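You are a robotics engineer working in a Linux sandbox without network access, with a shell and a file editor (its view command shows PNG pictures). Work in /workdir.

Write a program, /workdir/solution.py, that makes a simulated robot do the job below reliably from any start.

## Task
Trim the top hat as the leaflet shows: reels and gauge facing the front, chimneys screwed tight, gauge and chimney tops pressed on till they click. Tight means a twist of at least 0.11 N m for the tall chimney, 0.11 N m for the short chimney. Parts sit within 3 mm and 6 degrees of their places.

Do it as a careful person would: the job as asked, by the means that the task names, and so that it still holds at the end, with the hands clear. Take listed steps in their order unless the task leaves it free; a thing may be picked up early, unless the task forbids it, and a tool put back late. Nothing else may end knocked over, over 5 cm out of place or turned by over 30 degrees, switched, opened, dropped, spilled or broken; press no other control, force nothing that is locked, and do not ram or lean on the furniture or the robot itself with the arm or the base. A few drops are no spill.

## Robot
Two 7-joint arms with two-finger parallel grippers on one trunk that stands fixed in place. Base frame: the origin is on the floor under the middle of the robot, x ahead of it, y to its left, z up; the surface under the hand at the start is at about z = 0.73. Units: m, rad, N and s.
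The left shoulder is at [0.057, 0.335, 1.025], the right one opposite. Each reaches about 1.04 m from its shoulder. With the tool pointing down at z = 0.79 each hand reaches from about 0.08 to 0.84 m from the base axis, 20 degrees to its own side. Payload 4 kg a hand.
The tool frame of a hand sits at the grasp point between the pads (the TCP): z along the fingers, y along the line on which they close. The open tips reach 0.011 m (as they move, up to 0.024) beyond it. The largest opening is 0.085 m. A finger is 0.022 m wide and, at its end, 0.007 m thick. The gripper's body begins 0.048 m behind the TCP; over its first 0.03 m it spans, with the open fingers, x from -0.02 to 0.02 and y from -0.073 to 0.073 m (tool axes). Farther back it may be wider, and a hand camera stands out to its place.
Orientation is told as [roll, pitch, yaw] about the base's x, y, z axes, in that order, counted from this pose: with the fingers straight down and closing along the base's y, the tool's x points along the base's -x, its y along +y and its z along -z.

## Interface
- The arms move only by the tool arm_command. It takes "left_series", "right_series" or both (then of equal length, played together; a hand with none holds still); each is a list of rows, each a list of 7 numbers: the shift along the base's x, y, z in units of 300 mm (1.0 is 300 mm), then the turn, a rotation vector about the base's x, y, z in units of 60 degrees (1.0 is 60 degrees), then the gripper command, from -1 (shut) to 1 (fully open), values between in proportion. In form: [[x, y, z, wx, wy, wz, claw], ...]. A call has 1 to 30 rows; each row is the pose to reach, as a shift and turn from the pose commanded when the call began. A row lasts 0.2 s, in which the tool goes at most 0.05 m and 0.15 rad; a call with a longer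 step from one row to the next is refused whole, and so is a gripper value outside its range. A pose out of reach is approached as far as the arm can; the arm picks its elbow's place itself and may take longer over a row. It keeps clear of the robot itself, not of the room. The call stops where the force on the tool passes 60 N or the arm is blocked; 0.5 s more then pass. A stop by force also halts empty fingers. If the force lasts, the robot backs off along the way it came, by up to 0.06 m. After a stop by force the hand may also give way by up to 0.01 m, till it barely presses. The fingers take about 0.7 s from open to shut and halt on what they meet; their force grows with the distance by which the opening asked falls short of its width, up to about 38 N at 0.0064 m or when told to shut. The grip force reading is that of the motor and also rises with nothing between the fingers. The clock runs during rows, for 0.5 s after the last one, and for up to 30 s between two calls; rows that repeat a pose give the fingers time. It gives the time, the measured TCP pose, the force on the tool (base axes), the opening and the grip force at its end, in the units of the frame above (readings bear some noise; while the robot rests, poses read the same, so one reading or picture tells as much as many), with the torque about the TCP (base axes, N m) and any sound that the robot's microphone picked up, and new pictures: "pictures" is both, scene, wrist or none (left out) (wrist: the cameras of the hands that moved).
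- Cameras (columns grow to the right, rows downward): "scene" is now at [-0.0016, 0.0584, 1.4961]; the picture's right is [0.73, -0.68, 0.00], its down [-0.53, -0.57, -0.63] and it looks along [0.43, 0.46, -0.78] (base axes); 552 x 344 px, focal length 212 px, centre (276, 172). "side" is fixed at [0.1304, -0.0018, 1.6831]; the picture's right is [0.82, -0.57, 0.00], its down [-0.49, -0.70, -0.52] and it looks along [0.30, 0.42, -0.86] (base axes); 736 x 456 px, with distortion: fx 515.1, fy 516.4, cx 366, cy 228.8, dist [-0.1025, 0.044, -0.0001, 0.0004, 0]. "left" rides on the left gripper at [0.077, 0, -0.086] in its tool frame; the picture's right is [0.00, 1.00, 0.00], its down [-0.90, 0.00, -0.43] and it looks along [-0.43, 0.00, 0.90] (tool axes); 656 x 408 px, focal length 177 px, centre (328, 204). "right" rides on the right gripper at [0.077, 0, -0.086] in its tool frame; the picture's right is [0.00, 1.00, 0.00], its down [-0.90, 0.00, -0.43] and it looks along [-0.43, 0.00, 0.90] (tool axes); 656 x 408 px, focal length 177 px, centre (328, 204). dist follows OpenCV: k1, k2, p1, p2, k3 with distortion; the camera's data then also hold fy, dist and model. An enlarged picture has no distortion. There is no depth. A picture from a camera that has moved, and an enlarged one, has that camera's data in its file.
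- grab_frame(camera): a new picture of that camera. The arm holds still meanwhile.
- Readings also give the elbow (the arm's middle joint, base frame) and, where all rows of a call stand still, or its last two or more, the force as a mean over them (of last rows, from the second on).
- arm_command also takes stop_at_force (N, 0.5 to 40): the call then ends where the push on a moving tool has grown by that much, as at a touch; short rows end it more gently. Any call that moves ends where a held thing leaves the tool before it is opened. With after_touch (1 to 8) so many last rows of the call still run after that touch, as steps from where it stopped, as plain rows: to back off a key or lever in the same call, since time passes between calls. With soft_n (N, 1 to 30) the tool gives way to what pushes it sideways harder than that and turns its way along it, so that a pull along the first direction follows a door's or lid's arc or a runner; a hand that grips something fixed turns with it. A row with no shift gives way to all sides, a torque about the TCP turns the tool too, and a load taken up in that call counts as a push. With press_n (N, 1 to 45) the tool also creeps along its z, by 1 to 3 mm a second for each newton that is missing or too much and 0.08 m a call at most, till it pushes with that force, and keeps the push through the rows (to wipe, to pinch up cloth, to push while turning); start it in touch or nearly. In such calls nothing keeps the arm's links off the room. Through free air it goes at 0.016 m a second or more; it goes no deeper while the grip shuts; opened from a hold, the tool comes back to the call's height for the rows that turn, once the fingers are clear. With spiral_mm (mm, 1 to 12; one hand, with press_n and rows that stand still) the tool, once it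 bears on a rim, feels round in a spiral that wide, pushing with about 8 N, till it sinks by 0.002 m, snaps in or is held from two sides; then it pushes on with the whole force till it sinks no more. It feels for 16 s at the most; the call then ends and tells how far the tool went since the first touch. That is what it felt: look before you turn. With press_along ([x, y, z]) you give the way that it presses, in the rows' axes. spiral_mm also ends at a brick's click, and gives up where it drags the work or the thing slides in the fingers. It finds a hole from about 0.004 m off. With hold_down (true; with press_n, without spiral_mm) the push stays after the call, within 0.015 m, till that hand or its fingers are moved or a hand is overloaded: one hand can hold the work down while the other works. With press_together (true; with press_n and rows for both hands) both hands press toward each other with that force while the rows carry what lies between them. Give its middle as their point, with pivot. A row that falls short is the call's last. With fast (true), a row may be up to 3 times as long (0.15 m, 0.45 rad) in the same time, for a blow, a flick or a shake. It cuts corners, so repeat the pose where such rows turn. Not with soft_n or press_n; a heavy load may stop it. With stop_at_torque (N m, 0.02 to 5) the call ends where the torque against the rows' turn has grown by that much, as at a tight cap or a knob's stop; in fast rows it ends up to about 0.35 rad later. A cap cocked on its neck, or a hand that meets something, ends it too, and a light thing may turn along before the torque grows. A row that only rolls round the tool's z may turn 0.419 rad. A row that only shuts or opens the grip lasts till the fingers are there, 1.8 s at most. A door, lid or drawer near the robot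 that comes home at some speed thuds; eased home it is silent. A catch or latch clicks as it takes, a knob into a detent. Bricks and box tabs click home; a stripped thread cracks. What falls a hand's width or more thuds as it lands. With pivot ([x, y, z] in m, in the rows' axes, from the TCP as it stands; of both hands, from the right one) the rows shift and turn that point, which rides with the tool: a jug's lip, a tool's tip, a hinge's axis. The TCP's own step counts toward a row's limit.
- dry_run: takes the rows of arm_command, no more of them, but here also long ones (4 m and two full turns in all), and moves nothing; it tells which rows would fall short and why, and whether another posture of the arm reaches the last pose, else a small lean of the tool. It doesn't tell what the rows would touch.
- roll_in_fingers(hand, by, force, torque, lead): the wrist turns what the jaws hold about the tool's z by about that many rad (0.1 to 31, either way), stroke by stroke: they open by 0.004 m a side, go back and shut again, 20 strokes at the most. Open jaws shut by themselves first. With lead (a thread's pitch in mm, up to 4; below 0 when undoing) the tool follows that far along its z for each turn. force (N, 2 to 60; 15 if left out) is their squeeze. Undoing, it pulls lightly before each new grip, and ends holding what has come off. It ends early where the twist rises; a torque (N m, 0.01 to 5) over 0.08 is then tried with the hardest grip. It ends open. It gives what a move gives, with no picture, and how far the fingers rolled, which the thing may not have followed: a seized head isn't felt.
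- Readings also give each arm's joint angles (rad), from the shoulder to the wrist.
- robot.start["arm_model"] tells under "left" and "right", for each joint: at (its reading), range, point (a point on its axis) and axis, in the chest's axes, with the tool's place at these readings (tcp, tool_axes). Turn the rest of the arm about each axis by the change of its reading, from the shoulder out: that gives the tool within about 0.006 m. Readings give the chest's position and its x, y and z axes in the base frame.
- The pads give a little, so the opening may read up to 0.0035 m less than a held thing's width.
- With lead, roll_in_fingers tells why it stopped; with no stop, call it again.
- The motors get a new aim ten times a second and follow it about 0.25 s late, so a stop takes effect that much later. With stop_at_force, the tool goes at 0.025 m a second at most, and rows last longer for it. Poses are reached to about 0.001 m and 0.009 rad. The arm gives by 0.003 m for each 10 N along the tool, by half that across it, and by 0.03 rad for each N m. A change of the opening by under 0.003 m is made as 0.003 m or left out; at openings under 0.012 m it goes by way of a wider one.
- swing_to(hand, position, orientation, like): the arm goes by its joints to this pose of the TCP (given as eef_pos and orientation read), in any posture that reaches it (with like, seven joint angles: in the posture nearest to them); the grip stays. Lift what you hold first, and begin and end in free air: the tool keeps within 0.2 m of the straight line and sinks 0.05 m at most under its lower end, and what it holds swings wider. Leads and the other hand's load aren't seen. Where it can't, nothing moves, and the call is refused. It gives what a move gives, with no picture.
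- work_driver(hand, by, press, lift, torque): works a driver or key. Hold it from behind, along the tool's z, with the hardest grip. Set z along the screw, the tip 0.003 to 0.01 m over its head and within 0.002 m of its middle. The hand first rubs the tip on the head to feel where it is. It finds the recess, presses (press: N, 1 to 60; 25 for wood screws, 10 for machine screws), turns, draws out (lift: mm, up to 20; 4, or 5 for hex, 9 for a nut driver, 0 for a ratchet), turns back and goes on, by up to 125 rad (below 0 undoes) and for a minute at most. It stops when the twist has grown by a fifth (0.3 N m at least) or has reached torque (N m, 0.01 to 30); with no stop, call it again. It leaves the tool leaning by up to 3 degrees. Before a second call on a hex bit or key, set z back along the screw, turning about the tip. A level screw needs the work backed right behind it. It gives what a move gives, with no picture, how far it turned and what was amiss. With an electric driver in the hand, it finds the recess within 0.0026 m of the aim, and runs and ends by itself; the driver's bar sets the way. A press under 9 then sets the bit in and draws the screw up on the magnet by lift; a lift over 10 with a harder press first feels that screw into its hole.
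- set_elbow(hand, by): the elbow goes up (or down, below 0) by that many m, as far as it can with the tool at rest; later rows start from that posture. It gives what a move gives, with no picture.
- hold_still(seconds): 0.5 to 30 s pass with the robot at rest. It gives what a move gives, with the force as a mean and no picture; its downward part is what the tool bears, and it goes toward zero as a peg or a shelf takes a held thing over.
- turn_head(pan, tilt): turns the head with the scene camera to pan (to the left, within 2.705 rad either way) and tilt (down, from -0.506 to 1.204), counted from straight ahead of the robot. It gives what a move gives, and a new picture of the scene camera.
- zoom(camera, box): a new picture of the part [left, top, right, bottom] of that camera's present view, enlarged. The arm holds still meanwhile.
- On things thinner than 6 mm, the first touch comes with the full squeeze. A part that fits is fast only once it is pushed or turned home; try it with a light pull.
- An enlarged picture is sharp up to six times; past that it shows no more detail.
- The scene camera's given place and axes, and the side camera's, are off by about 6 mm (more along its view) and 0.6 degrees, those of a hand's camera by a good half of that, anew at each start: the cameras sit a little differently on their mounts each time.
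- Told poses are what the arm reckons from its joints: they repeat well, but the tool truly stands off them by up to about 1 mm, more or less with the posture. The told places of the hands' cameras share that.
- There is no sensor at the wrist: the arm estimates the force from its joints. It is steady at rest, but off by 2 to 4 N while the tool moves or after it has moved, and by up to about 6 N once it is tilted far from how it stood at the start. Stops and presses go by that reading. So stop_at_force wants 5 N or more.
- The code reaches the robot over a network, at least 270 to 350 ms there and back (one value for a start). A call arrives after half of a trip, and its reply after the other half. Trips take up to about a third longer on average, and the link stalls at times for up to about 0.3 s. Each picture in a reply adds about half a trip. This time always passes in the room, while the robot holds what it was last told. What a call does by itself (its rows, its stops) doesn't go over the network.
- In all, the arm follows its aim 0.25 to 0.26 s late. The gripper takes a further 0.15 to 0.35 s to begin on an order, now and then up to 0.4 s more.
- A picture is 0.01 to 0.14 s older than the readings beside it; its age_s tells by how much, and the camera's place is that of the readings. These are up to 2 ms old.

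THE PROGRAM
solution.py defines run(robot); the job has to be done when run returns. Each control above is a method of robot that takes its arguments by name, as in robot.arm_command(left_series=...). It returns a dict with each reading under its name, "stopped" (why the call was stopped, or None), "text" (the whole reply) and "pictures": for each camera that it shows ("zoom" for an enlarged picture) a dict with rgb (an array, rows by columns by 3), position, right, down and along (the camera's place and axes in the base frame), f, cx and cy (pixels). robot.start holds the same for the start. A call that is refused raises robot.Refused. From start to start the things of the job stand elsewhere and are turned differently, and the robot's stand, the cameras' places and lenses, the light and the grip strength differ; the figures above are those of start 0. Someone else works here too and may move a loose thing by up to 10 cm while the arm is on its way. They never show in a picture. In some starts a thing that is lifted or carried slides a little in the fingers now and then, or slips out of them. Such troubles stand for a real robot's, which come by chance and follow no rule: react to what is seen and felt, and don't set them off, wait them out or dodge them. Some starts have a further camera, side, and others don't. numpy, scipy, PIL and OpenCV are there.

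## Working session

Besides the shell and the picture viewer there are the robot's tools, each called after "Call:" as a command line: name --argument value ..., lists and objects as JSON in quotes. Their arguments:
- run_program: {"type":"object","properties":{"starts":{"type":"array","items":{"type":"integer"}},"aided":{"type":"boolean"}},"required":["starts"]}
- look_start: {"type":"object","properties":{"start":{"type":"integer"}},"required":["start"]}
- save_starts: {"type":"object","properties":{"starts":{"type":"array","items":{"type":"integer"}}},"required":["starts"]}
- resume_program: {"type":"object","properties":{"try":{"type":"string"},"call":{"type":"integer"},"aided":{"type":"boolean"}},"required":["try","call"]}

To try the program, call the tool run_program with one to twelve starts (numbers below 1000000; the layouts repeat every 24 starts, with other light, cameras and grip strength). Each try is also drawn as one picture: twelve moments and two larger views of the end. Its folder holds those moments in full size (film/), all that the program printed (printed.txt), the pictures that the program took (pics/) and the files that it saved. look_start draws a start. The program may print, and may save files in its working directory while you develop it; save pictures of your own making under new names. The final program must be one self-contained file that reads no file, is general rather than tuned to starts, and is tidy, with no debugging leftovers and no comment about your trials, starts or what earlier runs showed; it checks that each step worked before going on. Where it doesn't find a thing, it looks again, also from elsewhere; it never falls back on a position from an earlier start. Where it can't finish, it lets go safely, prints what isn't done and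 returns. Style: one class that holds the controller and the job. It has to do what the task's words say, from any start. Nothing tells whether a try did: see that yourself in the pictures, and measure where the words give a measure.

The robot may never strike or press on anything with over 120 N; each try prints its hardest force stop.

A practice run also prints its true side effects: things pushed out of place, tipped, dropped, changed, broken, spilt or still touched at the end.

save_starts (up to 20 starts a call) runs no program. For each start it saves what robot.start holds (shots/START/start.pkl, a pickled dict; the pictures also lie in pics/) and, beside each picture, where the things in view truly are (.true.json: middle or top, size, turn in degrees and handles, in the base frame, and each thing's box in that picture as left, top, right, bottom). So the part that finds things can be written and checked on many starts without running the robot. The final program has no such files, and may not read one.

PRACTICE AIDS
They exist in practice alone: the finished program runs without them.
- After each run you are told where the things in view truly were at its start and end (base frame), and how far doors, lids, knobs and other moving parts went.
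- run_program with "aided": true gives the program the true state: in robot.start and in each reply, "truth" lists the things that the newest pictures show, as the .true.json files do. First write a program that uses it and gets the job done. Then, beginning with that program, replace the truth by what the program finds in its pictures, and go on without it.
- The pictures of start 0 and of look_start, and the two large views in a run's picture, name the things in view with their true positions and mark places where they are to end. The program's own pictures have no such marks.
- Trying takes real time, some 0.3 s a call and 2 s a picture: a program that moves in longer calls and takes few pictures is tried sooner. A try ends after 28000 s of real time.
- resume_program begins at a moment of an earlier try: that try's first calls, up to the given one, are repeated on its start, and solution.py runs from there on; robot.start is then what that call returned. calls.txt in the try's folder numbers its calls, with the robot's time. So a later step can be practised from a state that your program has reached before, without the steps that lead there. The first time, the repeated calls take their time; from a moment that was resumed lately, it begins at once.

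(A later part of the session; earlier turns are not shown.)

```bash
cd /workdir; cat src/s3*.py src/s4*.py
```

```text
# ---------------------------------------------------------------- the kit (mm and degrees)

TABLE, BOARD_TOP = 0.730, 0.739
UPRIGHT = turn(X * 90 * DEG)
PEGS = [polar(114, angle) for angle in (-142, -116, -90, -64, -38)]
TUBES = [polar(102, angle) for angle in (38, 142)]
STUDS = [at(34, 15.7), at(-34, 15.7)]
BOSS = at(0, -22)
PAD_SPOTS = [(0, 4, 0.0), (0, 8, 0.05), (0, 12, 0.15), (0, 16, 0.4), (0, 19, 0.8), (6, 20, 1.5), (-6, 20, 1.5)]
PAD_EDGES = [(5.5, 16.5, 0.0), (-5.5, 16.5, 0.0)]


def handle(frame, width, pitches, azimuths=(0,), cost=0.0, spots=PAD_SPOTS):
    """Ways to pinch a part across `width`: (tool pose in the part's frame, width, cost) for each."""
    return [(frame @ at(0, 0, 0, azimuth) @ turn(Y * pitch * DEG) @ at(0, 0, 0, flip) @ FINGERS_DOWN
             @ at(-across, 0, -deep), width * MM, cost + extra)
            for azimuth, pitch, flip, (across, deep, extra) in itertools.product(azimuths, pitches, (0, 180), spots)]


def shape(solids, holds=(), fold=1, rests=((0, 0),), mark=(0, 0, 0), holder=None, drags=()):
    """A kind of thing.

    fold: how many turns about its axis look alike; rests: (tilt, roll) of the ways it lies on a table;
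    mark: its most striking spot; holder: the stand in which it is kept upright;
    drags: further holds that are too weak to lift it by.
    """
    lifts, holds = np.arange(len(holds) + len(drags)) < len(holds), [*holds, *drags]
    points = skin(solids, 6 * MM) if max(solid.size for solid in solids) < 0.12 else np.zeros((1, 3))
    twins = np.array([at(0, 0, 0, 360 * k / fold) for k in range(fold)])
    lying = [turn(Y * tipped * DEG) @ turn(Z * roll * DEG) @ at(*-np.array(mark)) for tipped, roll in rests]
    return Record(solids=solids, points=points, fold=fold, twins=twins, holder=holder, mark=np.array(mark) * MM,
                  rests=[raised(rest, -apply(rest, points)[:, 2].min()) for rest in lying],
                  grasps=np.array([twins @ hold[0] for hold in holds]), lifts=lifts,
                  widths=np.array([hold[1] for hold in holds]), costs=np.array([hold[2] for hold in holds]))


def chimney(height):
    flange = height - 12.2
    solids = [rod(13.75, 0, 16.7, "brass"), rod(10.75, 16.7, flange, "copper", rims="none"),
              rod(13, flange, flange + 3, "copper"), rod(4.8, flange + 3, height, "copper")]
    holds = handle(at(0, 0, 11), 27.5, ANY_PITCH) + handle(at(0, 0, flange), 26, ANY_PITCH, cost=1.0)
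    return shape(solids, holds, 24, [(0, 0), (90.8, 0)], (0, 0, height * 0.4))


ANY_PITCH, STEEP, FLATTER, ANY_SIDE = range(0, 136, 15), range(0, 51, 10), range(0, 61, 10), range(0, 360, 15)
TAB = [(-21, -9.5), (-21, 9.5)] + [9.5 * polar(1, angle)[:2, 0] for angle in range(-90, 91, 30)]
BLADE = [(side * half, z) for side in (-1, 1)
         for half, z in ((2, 43), (9, 53), (13, 72), (12.5, 90), (8.5, 108), (0, 122))]

BOARD = shape([box((-430, 430), (-165, 165), (-9, 0), "wood"), box((-900, 900), (-200, 700), (-60, -9))])
CARD = shape([box((-210, 210), (0, 305), (-1.5, 0), "paper", at(0, 0, 1) @ turn(X * 60 * DEG)),
              box((-210, 210), (0, 193), (0, 2), "paper")])
HAT = shape([rod(140, 0, 4, None), rod(89.5, 4, 90, "felt", top=85, rims="top"), rod(82, 90, 91.5, None),
             *(rod(4, 91.5, 109.2, "brass", frame=stud, rims="none") for stud in STUDS),
             *(rod(4, 109.2, 110, "brass", top=3.2, frame=stud, rims="top") for stud in STUDS)])
BAND = shape([rod(93, 0, 34, "leather", bore=90), *(rod(2.7, 2.5, 28, "brass", frame=peg) for peg in PEGS),
              *(slab(TAB, 0, 2.5, "brass", peg) for peg in PEGS),
              *(rod(7.3, 0, 34, "brass", bore=5.4, frame=tube) for tube in TUBES)],
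             [hold for angle in (-129, -103, -77, -51) for pitch in (15, 20, 25, 30, 40, 50, 58) for hold in
              handle(polar(111, angle, 15), 56.7, [pitch], spots=[(0, 8.2 + pitch / 8.5, 0.3 * (pitch < 20))])],
             drags=[hold for angle in range(-165, 180, 15) for hold in
                    handle(polar(91.5, angle, 26) @ at(0, 0, 0, 90), 3, FLATTER, (0, 180), 1.0, PAD_EDGES)]
             + [hold for tube in TUBES for hold in
                handle(raised(tube, 22 * MM), 14.6, FLATTER[2:], (-10, 0, 10), 1.5, PAD_EDGES)])
PLATE = shape([box((-52, 52), (-38, 38), (0, 4), "brass"), rod(10, 4, 19, "brass", bore=5.5, frame=BOSS),
               *(rod(5, 4, 4.1, "hole", frame=at(x, 20), rims="top") for x in (-34, 34))],
              handle(raised(BOSS, 14 * MM), 20, STEEP, ANY_SIDE, spots=PAD_SPOTS[3:]), mark=(0, -22, 12))
REEL = shape([rod(13.9, 0, 2, "wood", bore=3.3), rod(13.2, 2, 34, "thread", rims="none"),
              rod(13.9, 34, 36, "wood", bore=3.3)],
             handle(at(0, 0, 18), 27.5, ANY_PITCH), 24, [(0, 0), (90, 0)], (0, 0, 18))
SHORT, TALL = chimney(46), chimney(68)
CONE = shape([rod(9, 0, 12.5, "brass"), rod(17, 12.5, 13.8, "brass"), rod(17, 13.8, 24, "brass", top=1.5, rims="none")],
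             handle(at(0, 0, 13), 34, range(0, 166, 15)), 24, [(0, 0), (57, 0), (144, 0)], (0, 0, 12))
BALL = shape([rod(9, 0, 10, "steel"), sphere(11, 15.5, "steel")],
             handle(at(0, 0, 15), 22, ANY_PITCH), 24, [(0, 0), (85, 0)], (0, 0, 13))
DIAL = at(0, 0, 41) @ UPRIGHT
LOW_HOLDER, HIGH_HOLDER = (shape([rod(11, 0, height, "wood", bore=4.5)], fold=24) for height in (12, 22))
GAUGE = shape([rod(4, 0, 16, "brass"), rod(6.5, 16, 23, "brass"), rod(19, -5.7, 5.7, "brass", frame=DIAL, rims="none"),
               rod(17.7, -7, 7, "brass", frame=DIAL)],
              handle(at(0, 0, 41), 14, range(0, 61, 10), (0, 180)) + handle(at(0, 0, 41), 38, ANY_PITCH, (90, 270), 0.5),
              rests=[(90, 90), (90, -90)], mark=(0, 0, 38), holder=LOW_HOLDER)
FEATHER = shape([rod(3.8, 0, 28, "brass"), rod(7, 28, 39, "brass"), rod(7, 39, 43, "brass", top=2, rims="none"),
                 slab(BLADE, -1.2, 1.2, "copper", UPRIGHT)],
                handle(at(0, 0, 103), 2.4, range(0, 61, 10), spots=PAD_SPOTS[:4])
                + handle(at(0, 0, 33.5), 14, (45, 60, 75, 90), (90,), 2.0),
                2, [(90, 90)], (0, 0, 34), HIGH_HOLDER)


def seat(kind, carrier, pose, entry, joint=None):
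    """A part's place on its carrier, how far it slides on (mm) and how it is made fast."""
    return Record(shape=kind, carrier=carrier, pose=pose, entry=entry * MM, joint=joint)


COLOURS = ("red", "yellow", "green", "blue", "purple")
LEAFLET = {
    "band": seat(BAND, "hat", at(0, 0, 4), 88),
    **{colour + " reel": seat(REEL, "band", raised(peg, 2.5 * MM), 25.5) for colour, peg in zip(COLOURS, PEGS)},
    "plate": seat(PLATE, "hat", at(0, -4.3, 91.5), 18.5),
    "short chimney": seat(SHORT, "hat", raised(STUDS[0], 95.5 * MM), 14.5, "screw"),
    "tall chimney": seat(TALL, "hat", raised(STUDS[1], 95.5 * MM), 14.5, "screw"),
    "cone": seat(CONE, "tall chimney", at(0, 0, 58.5), 9.5, "click"),
    "ball": seat(BALL, "short chimney", at(0, 0, 36.5), 9.5, "click"),
    "gauge": seat(GAUGE, "plate", raised(BOSS, 4 * MM), 15, "click"),
    "right feather": seat(FEATHER, "band", TUBES[0] @ at(0, 0, 6, 90), 28),
    "left feather": seat(FEATHER, "band", TUBES[1] @ at(0, 0, 6, 90), 28),
}
KIT = {**{name: place.shape for name, place in LEAFLET.items()},
       "gauge holder": LOW_HOLDER, "first feather holder": HIGH_HOLDER, "second feather holder": HIGH_HOLDER}
# ---------------------------------------------------------------- arm and hand

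UPPER_ARM, FOREARM, WRIST = 0.4208, 0.3143, 0.3095
SHORTEST, LONGEST, SWIVEL = 0.26, 0.727, 45 * DEG
SHOULDERS = {"left": np.array([0.06, 0.33, 1.025]), "right": np.array([0.06, -0.33, 1.025])}
SIDES = {"left": 1, "right": -1}
PARKED = [-1.95, 0.5, -1.95, 1.73, 0.45, 1.62, 0.0]
CAMERA = shift(0.077, 0, -0.086) @ turn(Y * -25.5 * DEG) @ turn(Z * 90 * DEG)
HAND_BODY = [box((-30, 30), (-42, 42), (-100, -80)), box((-56, -30), (-17, 17), (-117, -81)),
             rod(45, -380, -100, None), box((30, 97), (-21, 21), (-120, -80)), box((30, 85), (-45, 45), (-200, -145))]


@functools.cache
def hand_solids(width):
    """Fingers and palm in the tool's frame, at an opening in whole mm."""
    half, tip = width / 2, np.interp(width, (28, 50, 76, 85), (24, 21.4, 14.5, 11))
    out, back = (np.interp(width, (0, 27, 85), values) for values in ((63, 67, 71), (-62, -70, -88)))
    sideways = turn(unit(X + Y + Z) * 120 * DEG)
    finger = [box((-11, 11), (half, half + 7), (tip - 37.5, tip)),
              box((-7.5, 7.5), (half + 7, half + 13), (tip - 38, tip - 6)),
              slab([(half + 2, tip - 38), (half + 28, tip - 38), (half + 31, tip - 48), (out, back + 5),
                    (out - 6, back - 10), (30, -95), (12, -70)], -14, 14, None, sideways),
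              slab([(half + 8, tip - 45), (half + 20, tip - 45), (20, -85), (8, -75)], -19.5, 19.5, None, sideways)]
    return [*finger, *placed(finger, at(0, 0, 0, 180)), box((-20, 20), (-25, 25), (-80, -48))]


@functools.cache
def hand_points(width, spacing):
    solids = hand_solids(width)
    return np.concatenate([skin(solids[0:2] + solids[4:6], spacing), skin(solids[2:4] + solids[6:], 2 * spacing),
                           skin(HAND_BODY, 0.022)])


@functools.cache
def hand_corners(width):
    return np.concatenate([apply(s.frame, [(*corner, z) for corner in s.corners for z in s.z])
                           for s in hand_solids(width) + HAND_BODY if not s.round])


def elbow_circle(hand, poses):
    """The wrist, and the middle and the upward and outward radii of the circle on which the elbow can lie."""
    wrist = poses[..., :3, 3] - WRIST * poses[..., :3, 2] - SHOULDERS[hand]
    stretch = np.linalg.norm(wrist, axis=-1, keepdims=True)
    out = wrist / stretch
    along = np.minimum((UPPER_ARM ** 2 + stretch ** 2 - FOREARM ** 2) / (2 * stretch), UPPER_ARM)
    up = unit(Z - out * out[..., 2:]) * np.sqrt(UPPER_ARM ** 2 - along ** 2)
    return wrist, out * along, up, np.cross(up, out) * SIDES[hand]


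def arm_state(hand, poses):
    """Stretch (shoulder to wrist), wrist bend and spin of the hand for tool poses, with the elbow swung out."""
    axis, side = poses[..., :3, 2], poses[..., :3, 0]
    wrist, middle, up, aside = elbow_circle(hand, poses)
    forearm = unit(wrist - middle - up * np.cos(SWIVEL) - aside * np.sin(SWIVEL))
    cosine = np.sum(forearm * axis, -1)
    outward = unit(forearm - axis * cosine[..., None])
    spin = np.arctan2(np.sum(np.cross(outward, side) * axis, -1), np.sum(outward * side, -1))
    return np.linalg.norm(wrist, axis=-1), np.arccos(np.clip(cosine, -1, 1)), spin


def strain(hand, poses):
    """How awkward tool poses are for the arm; infinite where it can't take them."""
    stretch, bend, spin = arm_state(hand, poses)
    lean = np.arccos(np.clip(-poses[..., 2, 2], -1, 1))
    wrist = poses[..., :3, 3] - WRIST * poses[..., :3, 2]
    able = ((stretch < LONGEST) & (stretch > SHORTEST) & (bend > 0.45) & (bend < 1.95) & (abs(spin) < 2.55)
            & (lean < 63 * DEG) & (np.hypot(wrist[..., 0], wrist[..., 1]) > 0.2) & (wrist[..., 0] > 0.08))
    cost = ((lean / 45 / DEG) ** 2 + (np.maximum(stretch - 0.69, 0) / 0.04) ** 2
            + (np.maximum(0.32 - stretch, 0) / 0.06) ** 2 + (spin / 3) ** 4 + 2 * np.maximum(-poses[..., 2, 0], 0))
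    return np.where(able, cost, np.inf)


def within_reach(hand, pose):
    """The pose, shifted level toward or away from the shoulder as far as the arm needs."""
    wrist = pose[:3, 3] - WRIST * pose[:3, 2] - SHOULDERS[hand]
    level = wrist * (1, 1, 0)
    length = np.clip(np.linalg.norm(wrist), SHORTEST + MM, LONGEST - MM)
    return shift(unit(level) * np.sqrt(max(length ** 2 - wrist[2] ** 2, 0)) - level) @ pose


def toward_arm(hand, point, angle=0.0):
    """The level direction from a point to the hand's shoulder, turned by an angle."""
    return apply(turn(Z * angle), unit((SHOULDERS[hand] - point) * (1, 1, 0)))


def with_spin(hand, pose, spin):
    return pose @ turn(Z * (spin - arm_state(hand, pose)[2]))


def arc(hand, start, end, spin):
    """Poses from start to end on which wrist, tool axis and spin all change evenly."""
    wrists = [pose[:3, 3] - WRIST * pose[:3, 2] for pose in (start, end)]
    normal = np.cross(start[:3, 2], end[:3, 2])
    swing = unit(normal) * np.arctan2(np.linalg.norm(normal), start[:3, 2] @ end[:3, 2])
    last_spin = arm_state(hand, end)[2]
    extent = np.linalg.norm(wrists[1] - wrists[0]) + WRIST * np.linalg.norm(swing)
    poses = []
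    for share in np.linspace(0, 1, int(max(extent / 0.02, abs(last_spin - spin) / 0.2)) + 2):
        pose = turn(swing * share) @ start
        pose[:3, 3] = wrists[0] + (wrists[1] - wrists[0]) * share + WRIST * pose[:3, 2]
        poses.append(with_spin(hand, within_reach(hand, pose), spin + (last_spin - spin) * share))
    return poses


def paced(poses, speed, rate):
    """Poses 0.2 s apart along a path, at most at that speed and turning rate, easing in and out."""
    steps = [difference(a, b) for a, b in zip(poses, poses[1:])]
    cost = np.cumsum([0] + [max(np.linalg.norm(d) / speed, np.linalg.norm(w) / rate, 1e-9) / 0.2
                            for d, w in steps])
    count = int(np.ceil(cost[-1] + 1)) if cost[-1] > 0.5 else 1
    weights = np.ones(count)
    weights[[0, -1]] = 0.5
    rows = []
    for mark in np.cumsum(weights) / weights.sum() * cost[-1]:
        i = min(np.searchsorted(cost, mark), len(cost) - 1)
        rows.append(between(poses[i - 1], poses[i], (mark - cost[i - 1]) / (cost[i] - cost[i - 1])))
    return rows


def leaning(lean, azimuth, yaw):
    """A tool orientation whose wrist leans toward the azimuth."""
    return turn(lean * np.array([-np.sin(azimuth), np.cos(azimuth), 0])) @ turn(Z * yaw) @ FINGERS_DOWN


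ATTITUDES = np.array([leaning(lean * DEG, azimuth * DEG, yaw * DEG) for lean in range(0, 61, 10)
                      for azimuth in (range(0, 360, 20) if lean else [0]) for yaw in range(0, 360, 20)])
```

```bash
cd /workdir; cat src/s5*.py src/s6*.py
```

```text
# ---------------------------------------------------------------- pictures

def camera_pose(picture):
    pose = shift(picture["position"])
    pose[:3, :3] = Rotation.from_matrix(np.column_stack([picture[k] for k in ("right", "down", "along")])).as_matrix()
    return pose


def make_view(picture, camera, screens=()):
    """A picture with its camera's pose, the solids in front of the scene and the fields that searches read."""
    rgb = picture["rgb"]
    smooth = cv2.GaussianBlur(np.log(rgb.astype(np.float32) + 30), (0, 0), 0.9)
    gx, gy = (cv2.Sobel(smooth, cv2.CV_32F, *order, scale=1 / 8) for order in ((1, 0), (0, 1)))
    xx, yy, xy = (np.sum(product, 2) for product in (gx * gx, gy * gy, gx * gy))
    noise = max(float(np.percentile(xx + yy, 40)), 2e-5)
    gradient = np.dstack([xx - yy, 2 * xy, xx + yy])
    return Record(rgb=rgb, camera=camera, f=picture["f"], centre=np.array([picture["cx"], picture["cy"]]) - 0.5,
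                  size=np.array(rgb.shape[1::-1]), screens=screens, gradient=gradient, noise=noise, smaller={},
                  grain=gradient[..., :2] / (gradient[..., 2:] + 12 * noise))


def reduced(view, point, pixel):
    """The view, made smaller till a pixel covers about that length at the point."""
    factor = round(2 * pixel * view.f / np.linalg.norm(point - view.camera[:3, 3])) / 2
    if factor <= 1:
        return view
    if factor not in view.smaller:
        cx, cy = (view.centre + 0.5) / factor
        rgb = cv2.resize(view.rgb, None, fx=1 / factor, fy=1 / factor, interpolation=cv2.INTER_AREA)
        view.smaller[factor] = make_view(dict(rgb=rgb, f=view.f / factor, cx=cx, cy=cy), None)
    return Record(**{**vars(view.smaller[factor]), "camera": view.camera, "screens": view.screens})


def project(view, points, camera=None):
    camera = view.camera if camera is None else camera
    q = (points - camera[:3, 3]) @ camera[:3, :3]
    return view.centre + view.f * q[..., :2] / np.maximum(q[..., 2:], 1e-3)


def inside(view, pixels, border=3):
    return np.all((pixels > border) & (pixels < view.size - 1 - border), -1)


def in_sight(view, points, screens, margin=0.15 * MM):
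    return inside(view, project(view, points)) & ~hidden([*screens, *view.screens], points, view.camera[:3, 3], margin)


def sample(field, pixels):
    grid = pixels.astype(np.float32).reshape(-1, pixels.shape[-2], 2)
    return cv2.remap(field, grid, None, cv2.INTER_LINEAR).reshape(*pixels.shape[:-1], -1)


def seen_edges(view, solids, pose, pitch, screens=()):
    """Visible edge points about `pitch` pixels apart, their pixels and the edges' normals there."""
    eye, solids = view.camera[:3, 3], placed(solids, pose)
    spacing = pitch * np.linalg.norm(solids[-1].middle - eye) / view.f
    points, directions = edges(solids, eye, spacing, [*view.screens, *screens])
    pixels = project(view, points)
    tangent = unit(project(view, points + directions * 1e-4) - pixels)
    return points, pixels, tangent[:, ::-1] * (1, -1)


def doubled(normals):
    return np.column_stack([normals[:, 0] ** 2 - normals[:, 1] ** 2, 2 * normals[:, 0] * normals[:, 1]])


def match_edges(view, pixels, normals, reach):
    """For each edge point the offset along its normal of the picture's likeliest edge, and its quality."""
    steps = np.arange(-int(2 * reach) - 2, int(2 * reach) + 3)
    g = sample(view.gradient, pixels[:, None] + steps[:, None] * normals[:, None])
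    aligned = np.sum(g[..., :2] * doubled(normals)[:, None], -1)
    strength = np.sqrt(np.maximum(aligned + g[..., 2], 0))
    before, here, after = strength[:, :-2], strength[:, 1:-1], strength[:, 2:]
    quality = np.maximum(aligned / (g[..., 2] + 12 * view.noise), 0)[:, 1:-1] ** 2
    quality *= (here >= before) & (here > after)
    best = np.argmax(quality * here ** 0.3 * np.exp(-0.5 * (steps[1:-1] / reach) ** 2), 1)
    rows = np.arange(len(best))
    a, b, c = before[rows, best], here[rows, best], after[rows, best]
    return steps[1:-1][best] + np.clip(0.5 * (a - c) / (a - 2 * b + c - 1e-12), -0.5, 0.5), quality[rows, best]


def fit_edges(views, solids, model, spread, screens=(), reaches=(6, 4, 2.5, 1.5, 1.5)):
    """Finds the parameters with which the solids' edges lie on the pictures' edges.

    model(parameters) gives the solids' pose and each view's camera; `spread` is how far each
    parameter is likely to be from zero. Returns the parameters and the share of edges that fit.
    """
    spread, x = np.array(spread), np.zeros(len(spread))
    share = 0.0
    for reach in reaches:
        pose, cameras = model(x * spread)
        matches = []
        for k, camera in enumerate(cameras):
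            view = Record(**{**vars(views[k]), "camera": camera})
            points, pixels, normals = seen_edges(view, solids, pose, 4, screens)
            keep = inside(view, pixels, 2 * reach + 3)
            if keep.sum() >= 12:
                offset, quality = match_edges(view, pixels[keep], normals[keep], reach)
                goal = pixels[keep] + offset[:, None] * normals[keep]
                matches.append((k, apply(inverse(pose), points[keep]), goal, normals[keep], quality))
        if not matches:
            return x * spread, 0.0
        quality = np.concatenate([match[-1] for match in matches])

        def misfit(x):
            pose, cameras = model(x * spread)
            return np.concatenate([np.sum((project(views[k], apply(pose, points), cameras[k]) - goal) * normals, 1)
                                   for k, points, goal, normals, _ in matches])

        error = misfit(x)
        slope = np.column_stack([(misfit(x + 1e-3 * e) - error) * 1e3 for e in np.eye(len(x))])
        step = np.zeros(len(x))
        for _ in range(6):
            weight = 0.15 * quality / (1 + ((error + slope @ step) / (0.6 * reach)) ** 2) ** 2
            step = -np.linalg.solve(slope.T @ (slope * weight[:, None]) + np.eye(len(x)),
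                                    slope.T @ (weight * error) + x)
        x = x + step
        share = np.mean(np.sqrt(quality) * np.exp(-0.5 * (misfit(x) / 1.3) ** 2))
    return x * spread, share


def fit_pose(views, solids, pose, spread, screens=(), **options):
    """Refines a pose; `spread` is the doubt about its shift and its turn. Views may disagree by a little."""
    views = [reduced(view, apply(pose, solids[-1].middle), 0.45 * MM) for view in views]

    def model(x):
        slips = np.reshape(x[6:], (-1, 2)) if len(views) > 1 else [(0, 0)]
        return nudge(pose, x[:6]), [view.camera @ shift(*slip, 0) for view, slip in zip(views, slips)]

    step, share = fit_edges(views, solids, model, [*spread, *[0.6 * MM] * (2 * len(views) * (len(views) > 1))],
                            screens, **options)
    return nudge(pose, step[:6]), share


def grid(radius, step, axis=Z):
    """Offsets that fill a square across the axis."""
    marks = np.arange(-int(radius / step), int(radius / step) + 1) * step
    return np.stack(np.meshgrid(marks, marks), -1).reshape(-1, 2) @ np.eye(3)[axis == 0]


def search(views, solids, poses, offsets, step, screens=()):
    """How well the pictures' grain runs along the solids' edges, for each pose shifted by each offset."""
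    total, count = np.zeros((2, len(poses), len(offsets)))
    for view in views:
        view = reduced(view, apply(poses[0], solids[-1].middle), step / 1.7)
        moves = np.float32(offsets @ view.camera[:3, :3])[:, None]
        for k, pose in enumerate(poses):
            points, _, normals = seen_edges(view, solids, pose, 3, screens)
            if len(points):
                q = np.float32(apply(inverse(view.camera), points)) + moves
                pixels = q[..., :2] * (view.f / np.maximum(q[..., 2:], 1e-3)) + np.float32(view.centre)
                total[k] += sample(view.grain, pixels).reshape(len(offsets), -1) @ np.float32(doubled(normals)).ravel()
                count[k] += inside(view, pixels, 0).sum(1)
    return total / (count + 0.25 * count.max() + 10)


def turned(pose, point, swing, solids, step, axis=Z):
    """The pose turned about a point by up to `swing` either way, in turns that move the solids by a step."""
    arm = max(np.linalg.norm(np.cross(apply(pose, s.middle) - point, axis)) + 0.7 * s.size for s in solids)
    count = int(swing * arm / (1.5 * step) + 0.5)
    return [turn(axis * swing * k / max(count, 1), point) @ pose for k in range(-count, count + 1)]


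def track(views, solids, poses, radius, step, spread, screens=(), axis=Z):
    """Searches round the poses, then fits; returns the best pose and the share of edges that fit."""
    offsets = grid(radius, step, axis)
    scores = search(views, solids, poses, offsets, step, screens) - 0.03 * np.linalg.norm(offsets, axis=1) / radius
    which, where = np.unravel_index(np.argmax(scores), scores.shape)
    return fit_pose(views, solids, shift(offsets[where]) @ poses[which], spread, screens)


def imprint(view, kind, pose):
    """Points on a part at which a picture shows clear edges, and the grain at each."""
    solids = placed(kind.solids, pose)
    view = reduced(view, apply(pose, kind.mark), 0.5 * MM)
    points = skin(solids, (1.2 if kind is BAND else 0.6) * MM)
    points = points[in_sight(view, points, solids) & ~hidden(view.screens, points, view.camera[:3, 3], -1.5 * MM)]
    pixels = project(view, points)
    _, once = np.unique(np.round(pixels), axis=0, return_index=True)
    grain = sample(view.grain, pixels[once, None])[:, 0]
    best = np.argsort(-np.linalg.norm(grain, axis=1))[:min(500, len(once) // 2)]
    return Record(points=apply(inverse(pose), points[once][best]), grain=grain[best])


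def follow(view, kind, marks, known, pivot):
    """The pose to which a held part has slid or swivelled between the pads, by where its imprint fits."""
    view = reduced(view, apply(known, kind.mark), 0.5 * MM)

    def fits(pose, offsets):
        pixels = project(view, apply(pose, marks.points) + offsets[:, None])
        return sample(view.grain, pixels).reshape(len(offsets), -1) @ marks.grain.ravel() / np.sum(marks.grain ** 2)

    pose, still = known, np.zeros((1, 3))
    for radius, step, swing in ((14 * MM, 0.7 * MM, (6 if kind is BAND else 25) * DEG), (MM, 0.2 * MM, 1.5 * DEG)):
        offsets, options = grid(radius, step, Y), turned(pose, pivot, swing, kind.solids, step, Y)
        merit = np.array([fits(option, offsets) - 0.2 * np.linalg.norm(difference(pose, option)[1]) for option in options])
        which, where = np.unravel_index(np.argmax(merit - 8 * np.linalg.norm(offsets, axis=1)), merit.shape)
        pose = shift(offsets[where]) @ options[which]
    return pose if fits(pose, still) > max(fits(known, still) + 0.08, 0.25) else known


# ---------------------------------------------------------------- finding things, and ways to move them

# Rounds of looking: places of the camera, and the spots it takes pictures of (mm on the board).
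SURVEY = [([(170, -150), (420, -30), (300, 230)], [(130, -110), (370, -110), (190, 90), (400, 90), (290, 250)]),
          ([(-200, -120), (-300, 70)], [(-320, 0)])]
# Patches of the table that are searched one by one for what is still missing then.
PATCHES = [(290, -150), (60, -160), (310, 240), (420, 0), (230, 30), (-160, -150), (-380, -120), (-320, 200),
           (520, -130), (520, 200), (0, 60), (330, 420), (-520, 60), (-330, 400)]
HEADROOM = box((-2000, 2000), (-2000, 2000), (0, 865))
HUES = {"red reel": 2, "yellow reel": 48, "green reel": 115, "blue reel": 224, "purple reel": 297}
LYING_FLAT = np.array([4 * MM, 4 * MM, 0.2 * MM, 0.1 * DEG, 0.1 * DEG, 3 * DEG])
LYING_ANYHOW = np.array([4 * MM, 4 * MM, 1.5 * MM, 4 * DEG, 4 * DEG, 4 * DEG])
SEATED = np.array([1.5 * MM, 1.5 * MM, 0.5 * MM, 1.5 * DEG, 1.5 * DEG, 3 * DEG])


def likely_hats(views):
    """The poses at which wide pictures show the outline of a hat best."""
    solids = [rod(140, 0, 5, "felt", rims="top"), HAT.solids[1]]
    offsets, found = grid(0.05, 0.008), []
    for x, y in itertools.product(np.arange(0.25, 1.1, 0.1), np.arange(-0.8, 0.9, 0.1)):
        pose = flat_pose(x, y, BOARD_TOP)
        scores = search(views, solids, [pose], offsets, 0.008)[0]
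        found.append((scores.max(), shift(offsets[scores.argmax()]) @ pose))
    poses = []
    for score, pose in sorted(found, key=lambda pair: -pair[0]):
        if score > 0.18 and all(np.linalg.norm(pose[:3, 3] - other[:3, 3]) > 0.08 for other in poses):
            poses.append(pose)
    return poses[:2]


def band_sightings(views, spots, screens):
    """Where the band may lie near the spots: (share of edges that fit, shape, pose, False)."""
    offsets, found = grid(0.04, 0.004), []
    for tile in np.concatenate([spot + grid(0.16, 0.08) for spot in spots]):
        scores = search(views, BAND.solids[:1], [shift(tile)], offsets, 0.004, screens)[0]
        found.append((scores.max(), shift(tile + offsets[scores.argmax()])))
    score, pose = max(found, key=lambda pair: pair[0])
    if score < 0.15:
        return []
    pose, _ = fit_pose(views, BAND.solids[:1], pose, LYING_FLAT, screens)
    poses = [pose @ at(0, 0, 0, yaw) for yaw in np.arange(0, 360, 1.5)]
    scores = search(views, BAND.solids[1:], poses, grid(2 * MM, 2 * MM), 2 * MM, placed(BAND.solids[:1], pose))
    pose, share = fit_pose(views, BAND.solids, poses[scores.max(1).argmax()], LYING_FLAT, screens)
    return [(share, BAND, flat_pose(*pose[:2, 3], BOARD_TOP, heading(pose)), False)]


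def peaks(points, scores, least, most):
    """The points with the highest scores, 2 cm apart at least."""
    spots, scores = [], scores.copy()
    while len(spots) < most and scores.max() > least:
        spots.append(points[scores.argmax()])
        scores[np.linalg.norm(points - spots[-1], axis=1) < 0.02] = -np.inf
    return spots


def busy_spots(views, points, known, most):
    """The points over which the pictures show edges that run every way and belong to nothing known."""
    total, count = np.zeros((2, len(points)))
    over = points + 0.014 * Z
    for view in views:
        shown = in_sight(view, over, known)
        if not shown.any():
            continue
        middle = np.median(over[shown], 0)
        view = reduced(view, middle, MM)
        grain, scale = view.grain.copy(), view.f / np.linalg.norm(middle - view.camera[:3, 3])
        for solid in view.screens:
            cv2.fillConvexPoly(grain, cv2.convexHull(np.int32(project(view, surface(solid, 0.02)))), (0, 0))
        pixels = project(view, edges(known, view.camera[:3, 3], 2 * MM)[0])
        for pixel in pixels[inside(view, pixels, 0)]:
            cv2.circle(grain, np.int32(pixel + 0.5).tolist(), 3, (0, 0), -1)
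        grain *= np.linalg.norm(grain, axis=2, keepdims=True)
        busy = (cv2.GaussianBlur(np.linalg.norm(grain, axis=2), (0, 0), 8 * MM * scale)
                - np.linalg.norm(cv2.GaussianBlur(grain, (0, 0), 8 * MM * scale), axis=2))
        total += shown * np.sqrt(np.maximum(sample(busy, project(view, over)[:, None])[:, 0, 0], 0))
        count += shown
    return peaks(points, total / (count + 0.3), 0.12, most)


def gleam(view, points):
    """By how much a picture is whiter at the points than anywhere on a ring of a ball's size round them."""
    white = cv2.GaussianBlur(np.log(view.rgb.min(2) + np.float32(30)), (0, 0), 2)
    ring = circle(12 * MM, 0, 6 * MM)[0] @ view.camera[:3, :3].T
    values = sample(white, project(view, points[:, None] + np.vstack([np.zeros(3), ring])))[..., 0]
    return values[:, 0] - values[:, 1:].max(1)


def gleaming_spots(views, points, known, most):
    over = points + 0.023 * Z
    scores = [np.clip(gleam(view, over), 0, 0.2) * in_sight(view, over, known, -2 * MM) for view in views]
    return peaks(points, np.sum(scores, 0), 0.05, most)


def tint(views, points, screens, normals=None, palest=256):
    """The median chroma at points of a surface, as a complex number whose angle is the hue; 0 if unseen."""
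    colours = []
    for view in views:
        shown = in_sight(view, points, screens, -1.5 * MM)
        if normals is not None:
            shown &= np.sum(unit(view.camera[:3, 3] - points) * normals, 1) > 0.25
        pixels = sample(view.rgb, project(view, points)[:, None])[shown, 0]
        colours += list(pixels[pixels.min(1) < palest])
    if len(colours) < 5:
        return 0j
    chroma = np.log(np.array(colours) + 10.0) @ np.exp(2j * np.pi / 3 * np.arange(3))
    return complex(np.median(chroma.real), np.median(chroma.imag))


def reel_name(views, pose, screens):
    """The name of the reel at a pose, after the colour of its thread; None if that isn't to be seen."""
    points = np.concatenate([circle(13 * MM, z * MM, 3 * MM)[0] for z in (10, 14, 18, 22)])
    chroma = tint(views, apply(pose, points), screens + placed(REEL.solids[::2], pose),
                  unit(points * (1, 1, 0)) @ pose[:3, :3].T)
    if abs(chroma) > 0.2:
        return min(HUES, key=lambda name: abs(wrap(np.angle(chroma) - HUES[name] * DEG)))


def face_forward(views, pose, screens):
    """The gauge's pose, turned about if that puts its pale face, not its brass back, where the model has it."""
    disc = apply(DIAL, circle(9 * MM, 7 * MM, 2 * MM)[0])
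    poses = [pose, pose @ at(0, 0, 0, 180)]
    return min(poses, key=lambda side: abs(tint(views, apply(side, disc), screens, -side[:3, 1])) or 0.55)


def evidence(views, kind, pose, share, screens):
    """How sure it is that a part is there, by the share of its edges that fit and by its looks.

    The ball mirrors what is round it, so its outline is faint; its white highlight gives it away.
    """
    if kind is not BALL and kind is not CONE:
        return share
    core = apply(pose, kind.mark + 0.6 * (kind.points - kind.mark))
    chroma = tint(views, core, screens, palest=170)
    if kind is CONE:
        return share * (abs(chroma) > 0.25 and 33 * DEG < np.angle(chroma) < 70 * DEG)
    gleams = [gleam(view, core).max() for view in views if in_sight(view, core, screens).mean() > 0.7]
    return (share + 0.25) * (bool(gleams) and np.median(gleams) > 0.04 and abs(chroma) < 0.45)


def views_of(views, point):
    """From each place of the camera the picture that shows a point best."""
    views = [view for view in views if inside(view, project(view, point), 25)]
    views = sorted(views, key=lambda view: -np.max(abs(project(view, point) / view.size - 0.5)))
    return list({view.camera[:3, 3].round(2).tobytes(): view for view in views}.values())


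def part_sightings(views, kinds, spot, lying, screens):
    """The best fits of the kinds at a spot: (evidence, shape, pose, whether in a holder)."""
    screens = [solid for solid in screens if np.linalg.norm(solid.middle - spot) < solid.size + 0.15]
    views = [view for view in views_of(views, spot + 0.014 * Z) if in_sight(view, spot[None] + 0.014 * Z, screens)[0]]
    offsets, found = grid(0.022 if lying else 0.016, 0.002), []
    for kind in kinds if views else ():
        ways = [(rest, kind.solids) for rest in kind.rests if (tilt(rest) > DEG) == lying]
        if kind.holder and not lying:
            ways = [(np.eye(4), kind.holder.solids + kind.solids)]
        for rest, solids in ways:
            count = 1 if kind.fold > 2 and not lying else 48 if kind is PLATE else 24
            poses = [shift(spot) @ at(0, 0, 0, 360 * k / count) @ rest for k in range(count)]
            scores = search(views, solids, poses, offsets, 0.002, screens)
            scores[:, np.linalg.norm(offsets, axis=1) > 0.01] *= kind is not BALL
            which, where = np.unravel_index(scores.argmax(), scores.shape)
            found.append((scores.max(), kind, solids, shift(offsets[where]) @ poses[which]))
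    sightings = []
    for score, kind, solids, pose in sorted(found, key=lambda entry: -entry[0])[:3]:
        if score > 0.15 or kind is BALL:
            spread = LYING_ANYHOW * (1, 1, 2, 1, 1, 1.5) if lying or kind is PLATE else LYING_FLAT * (1, 1, 1, 1, 1, 3)
            pose, share = fit_pose(views, solids, pose, spread, screens)
            pose = face_forward(views, pose, screens) if kind is GAUGE else pose
            share = evidence(views, kind, pose, share, screens) - 0.1 * (len(views) < 2) - 0.08 * (lying and kind is BALL)
            sightings.append((share, kind, pose, solids is not kind.solids))
    return sightings


def best_first(sightings):
    return sorted(sightings, key=lambda sighting: -sighting[0])


def first_clear(options, slack_of):
    """The first option with slack to spare, or else the one that lacks least; and its slack."""
    best = (None, -np.inf)
    for option in options:
        best = max(best, (option, slack_of(option)), key=lambda pair: pair[1])
        if best[1] >= 0:
            break
    return best


def cheapest_chain(cost, penalty=5.0, most=3):
    """The cheapest moves (from, to, hold) from node 0 to node 1, given each hold's cost at each node."""
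    to_go = np.where(np.arange(len(cost)) == 1, 0.0, np.inf)
    levels = []
    for _ in range(most if len(cost) > 2 else 1):
        arrive = cost + to_go[:, None]
        ends, leave = arrive.argmin(0), cost + arrive.min(0)
        holds, to_go = leave.argmin(1), leave.min(1) + penalty
        levels.append((ends, holds, to_go[0]))
        to_go[:2] = np.inf
    count = int(np.argmin([level[2] for level in levels]))
    if np.isinf(levels[count][2]):
        return []
    chain, node = [], 0
    for ends, holds, _ in levels[count::-1]:
        chain.append((node, ends[holds[node]], holds[node]))
        node = chain[-1][1]
    return chain
```

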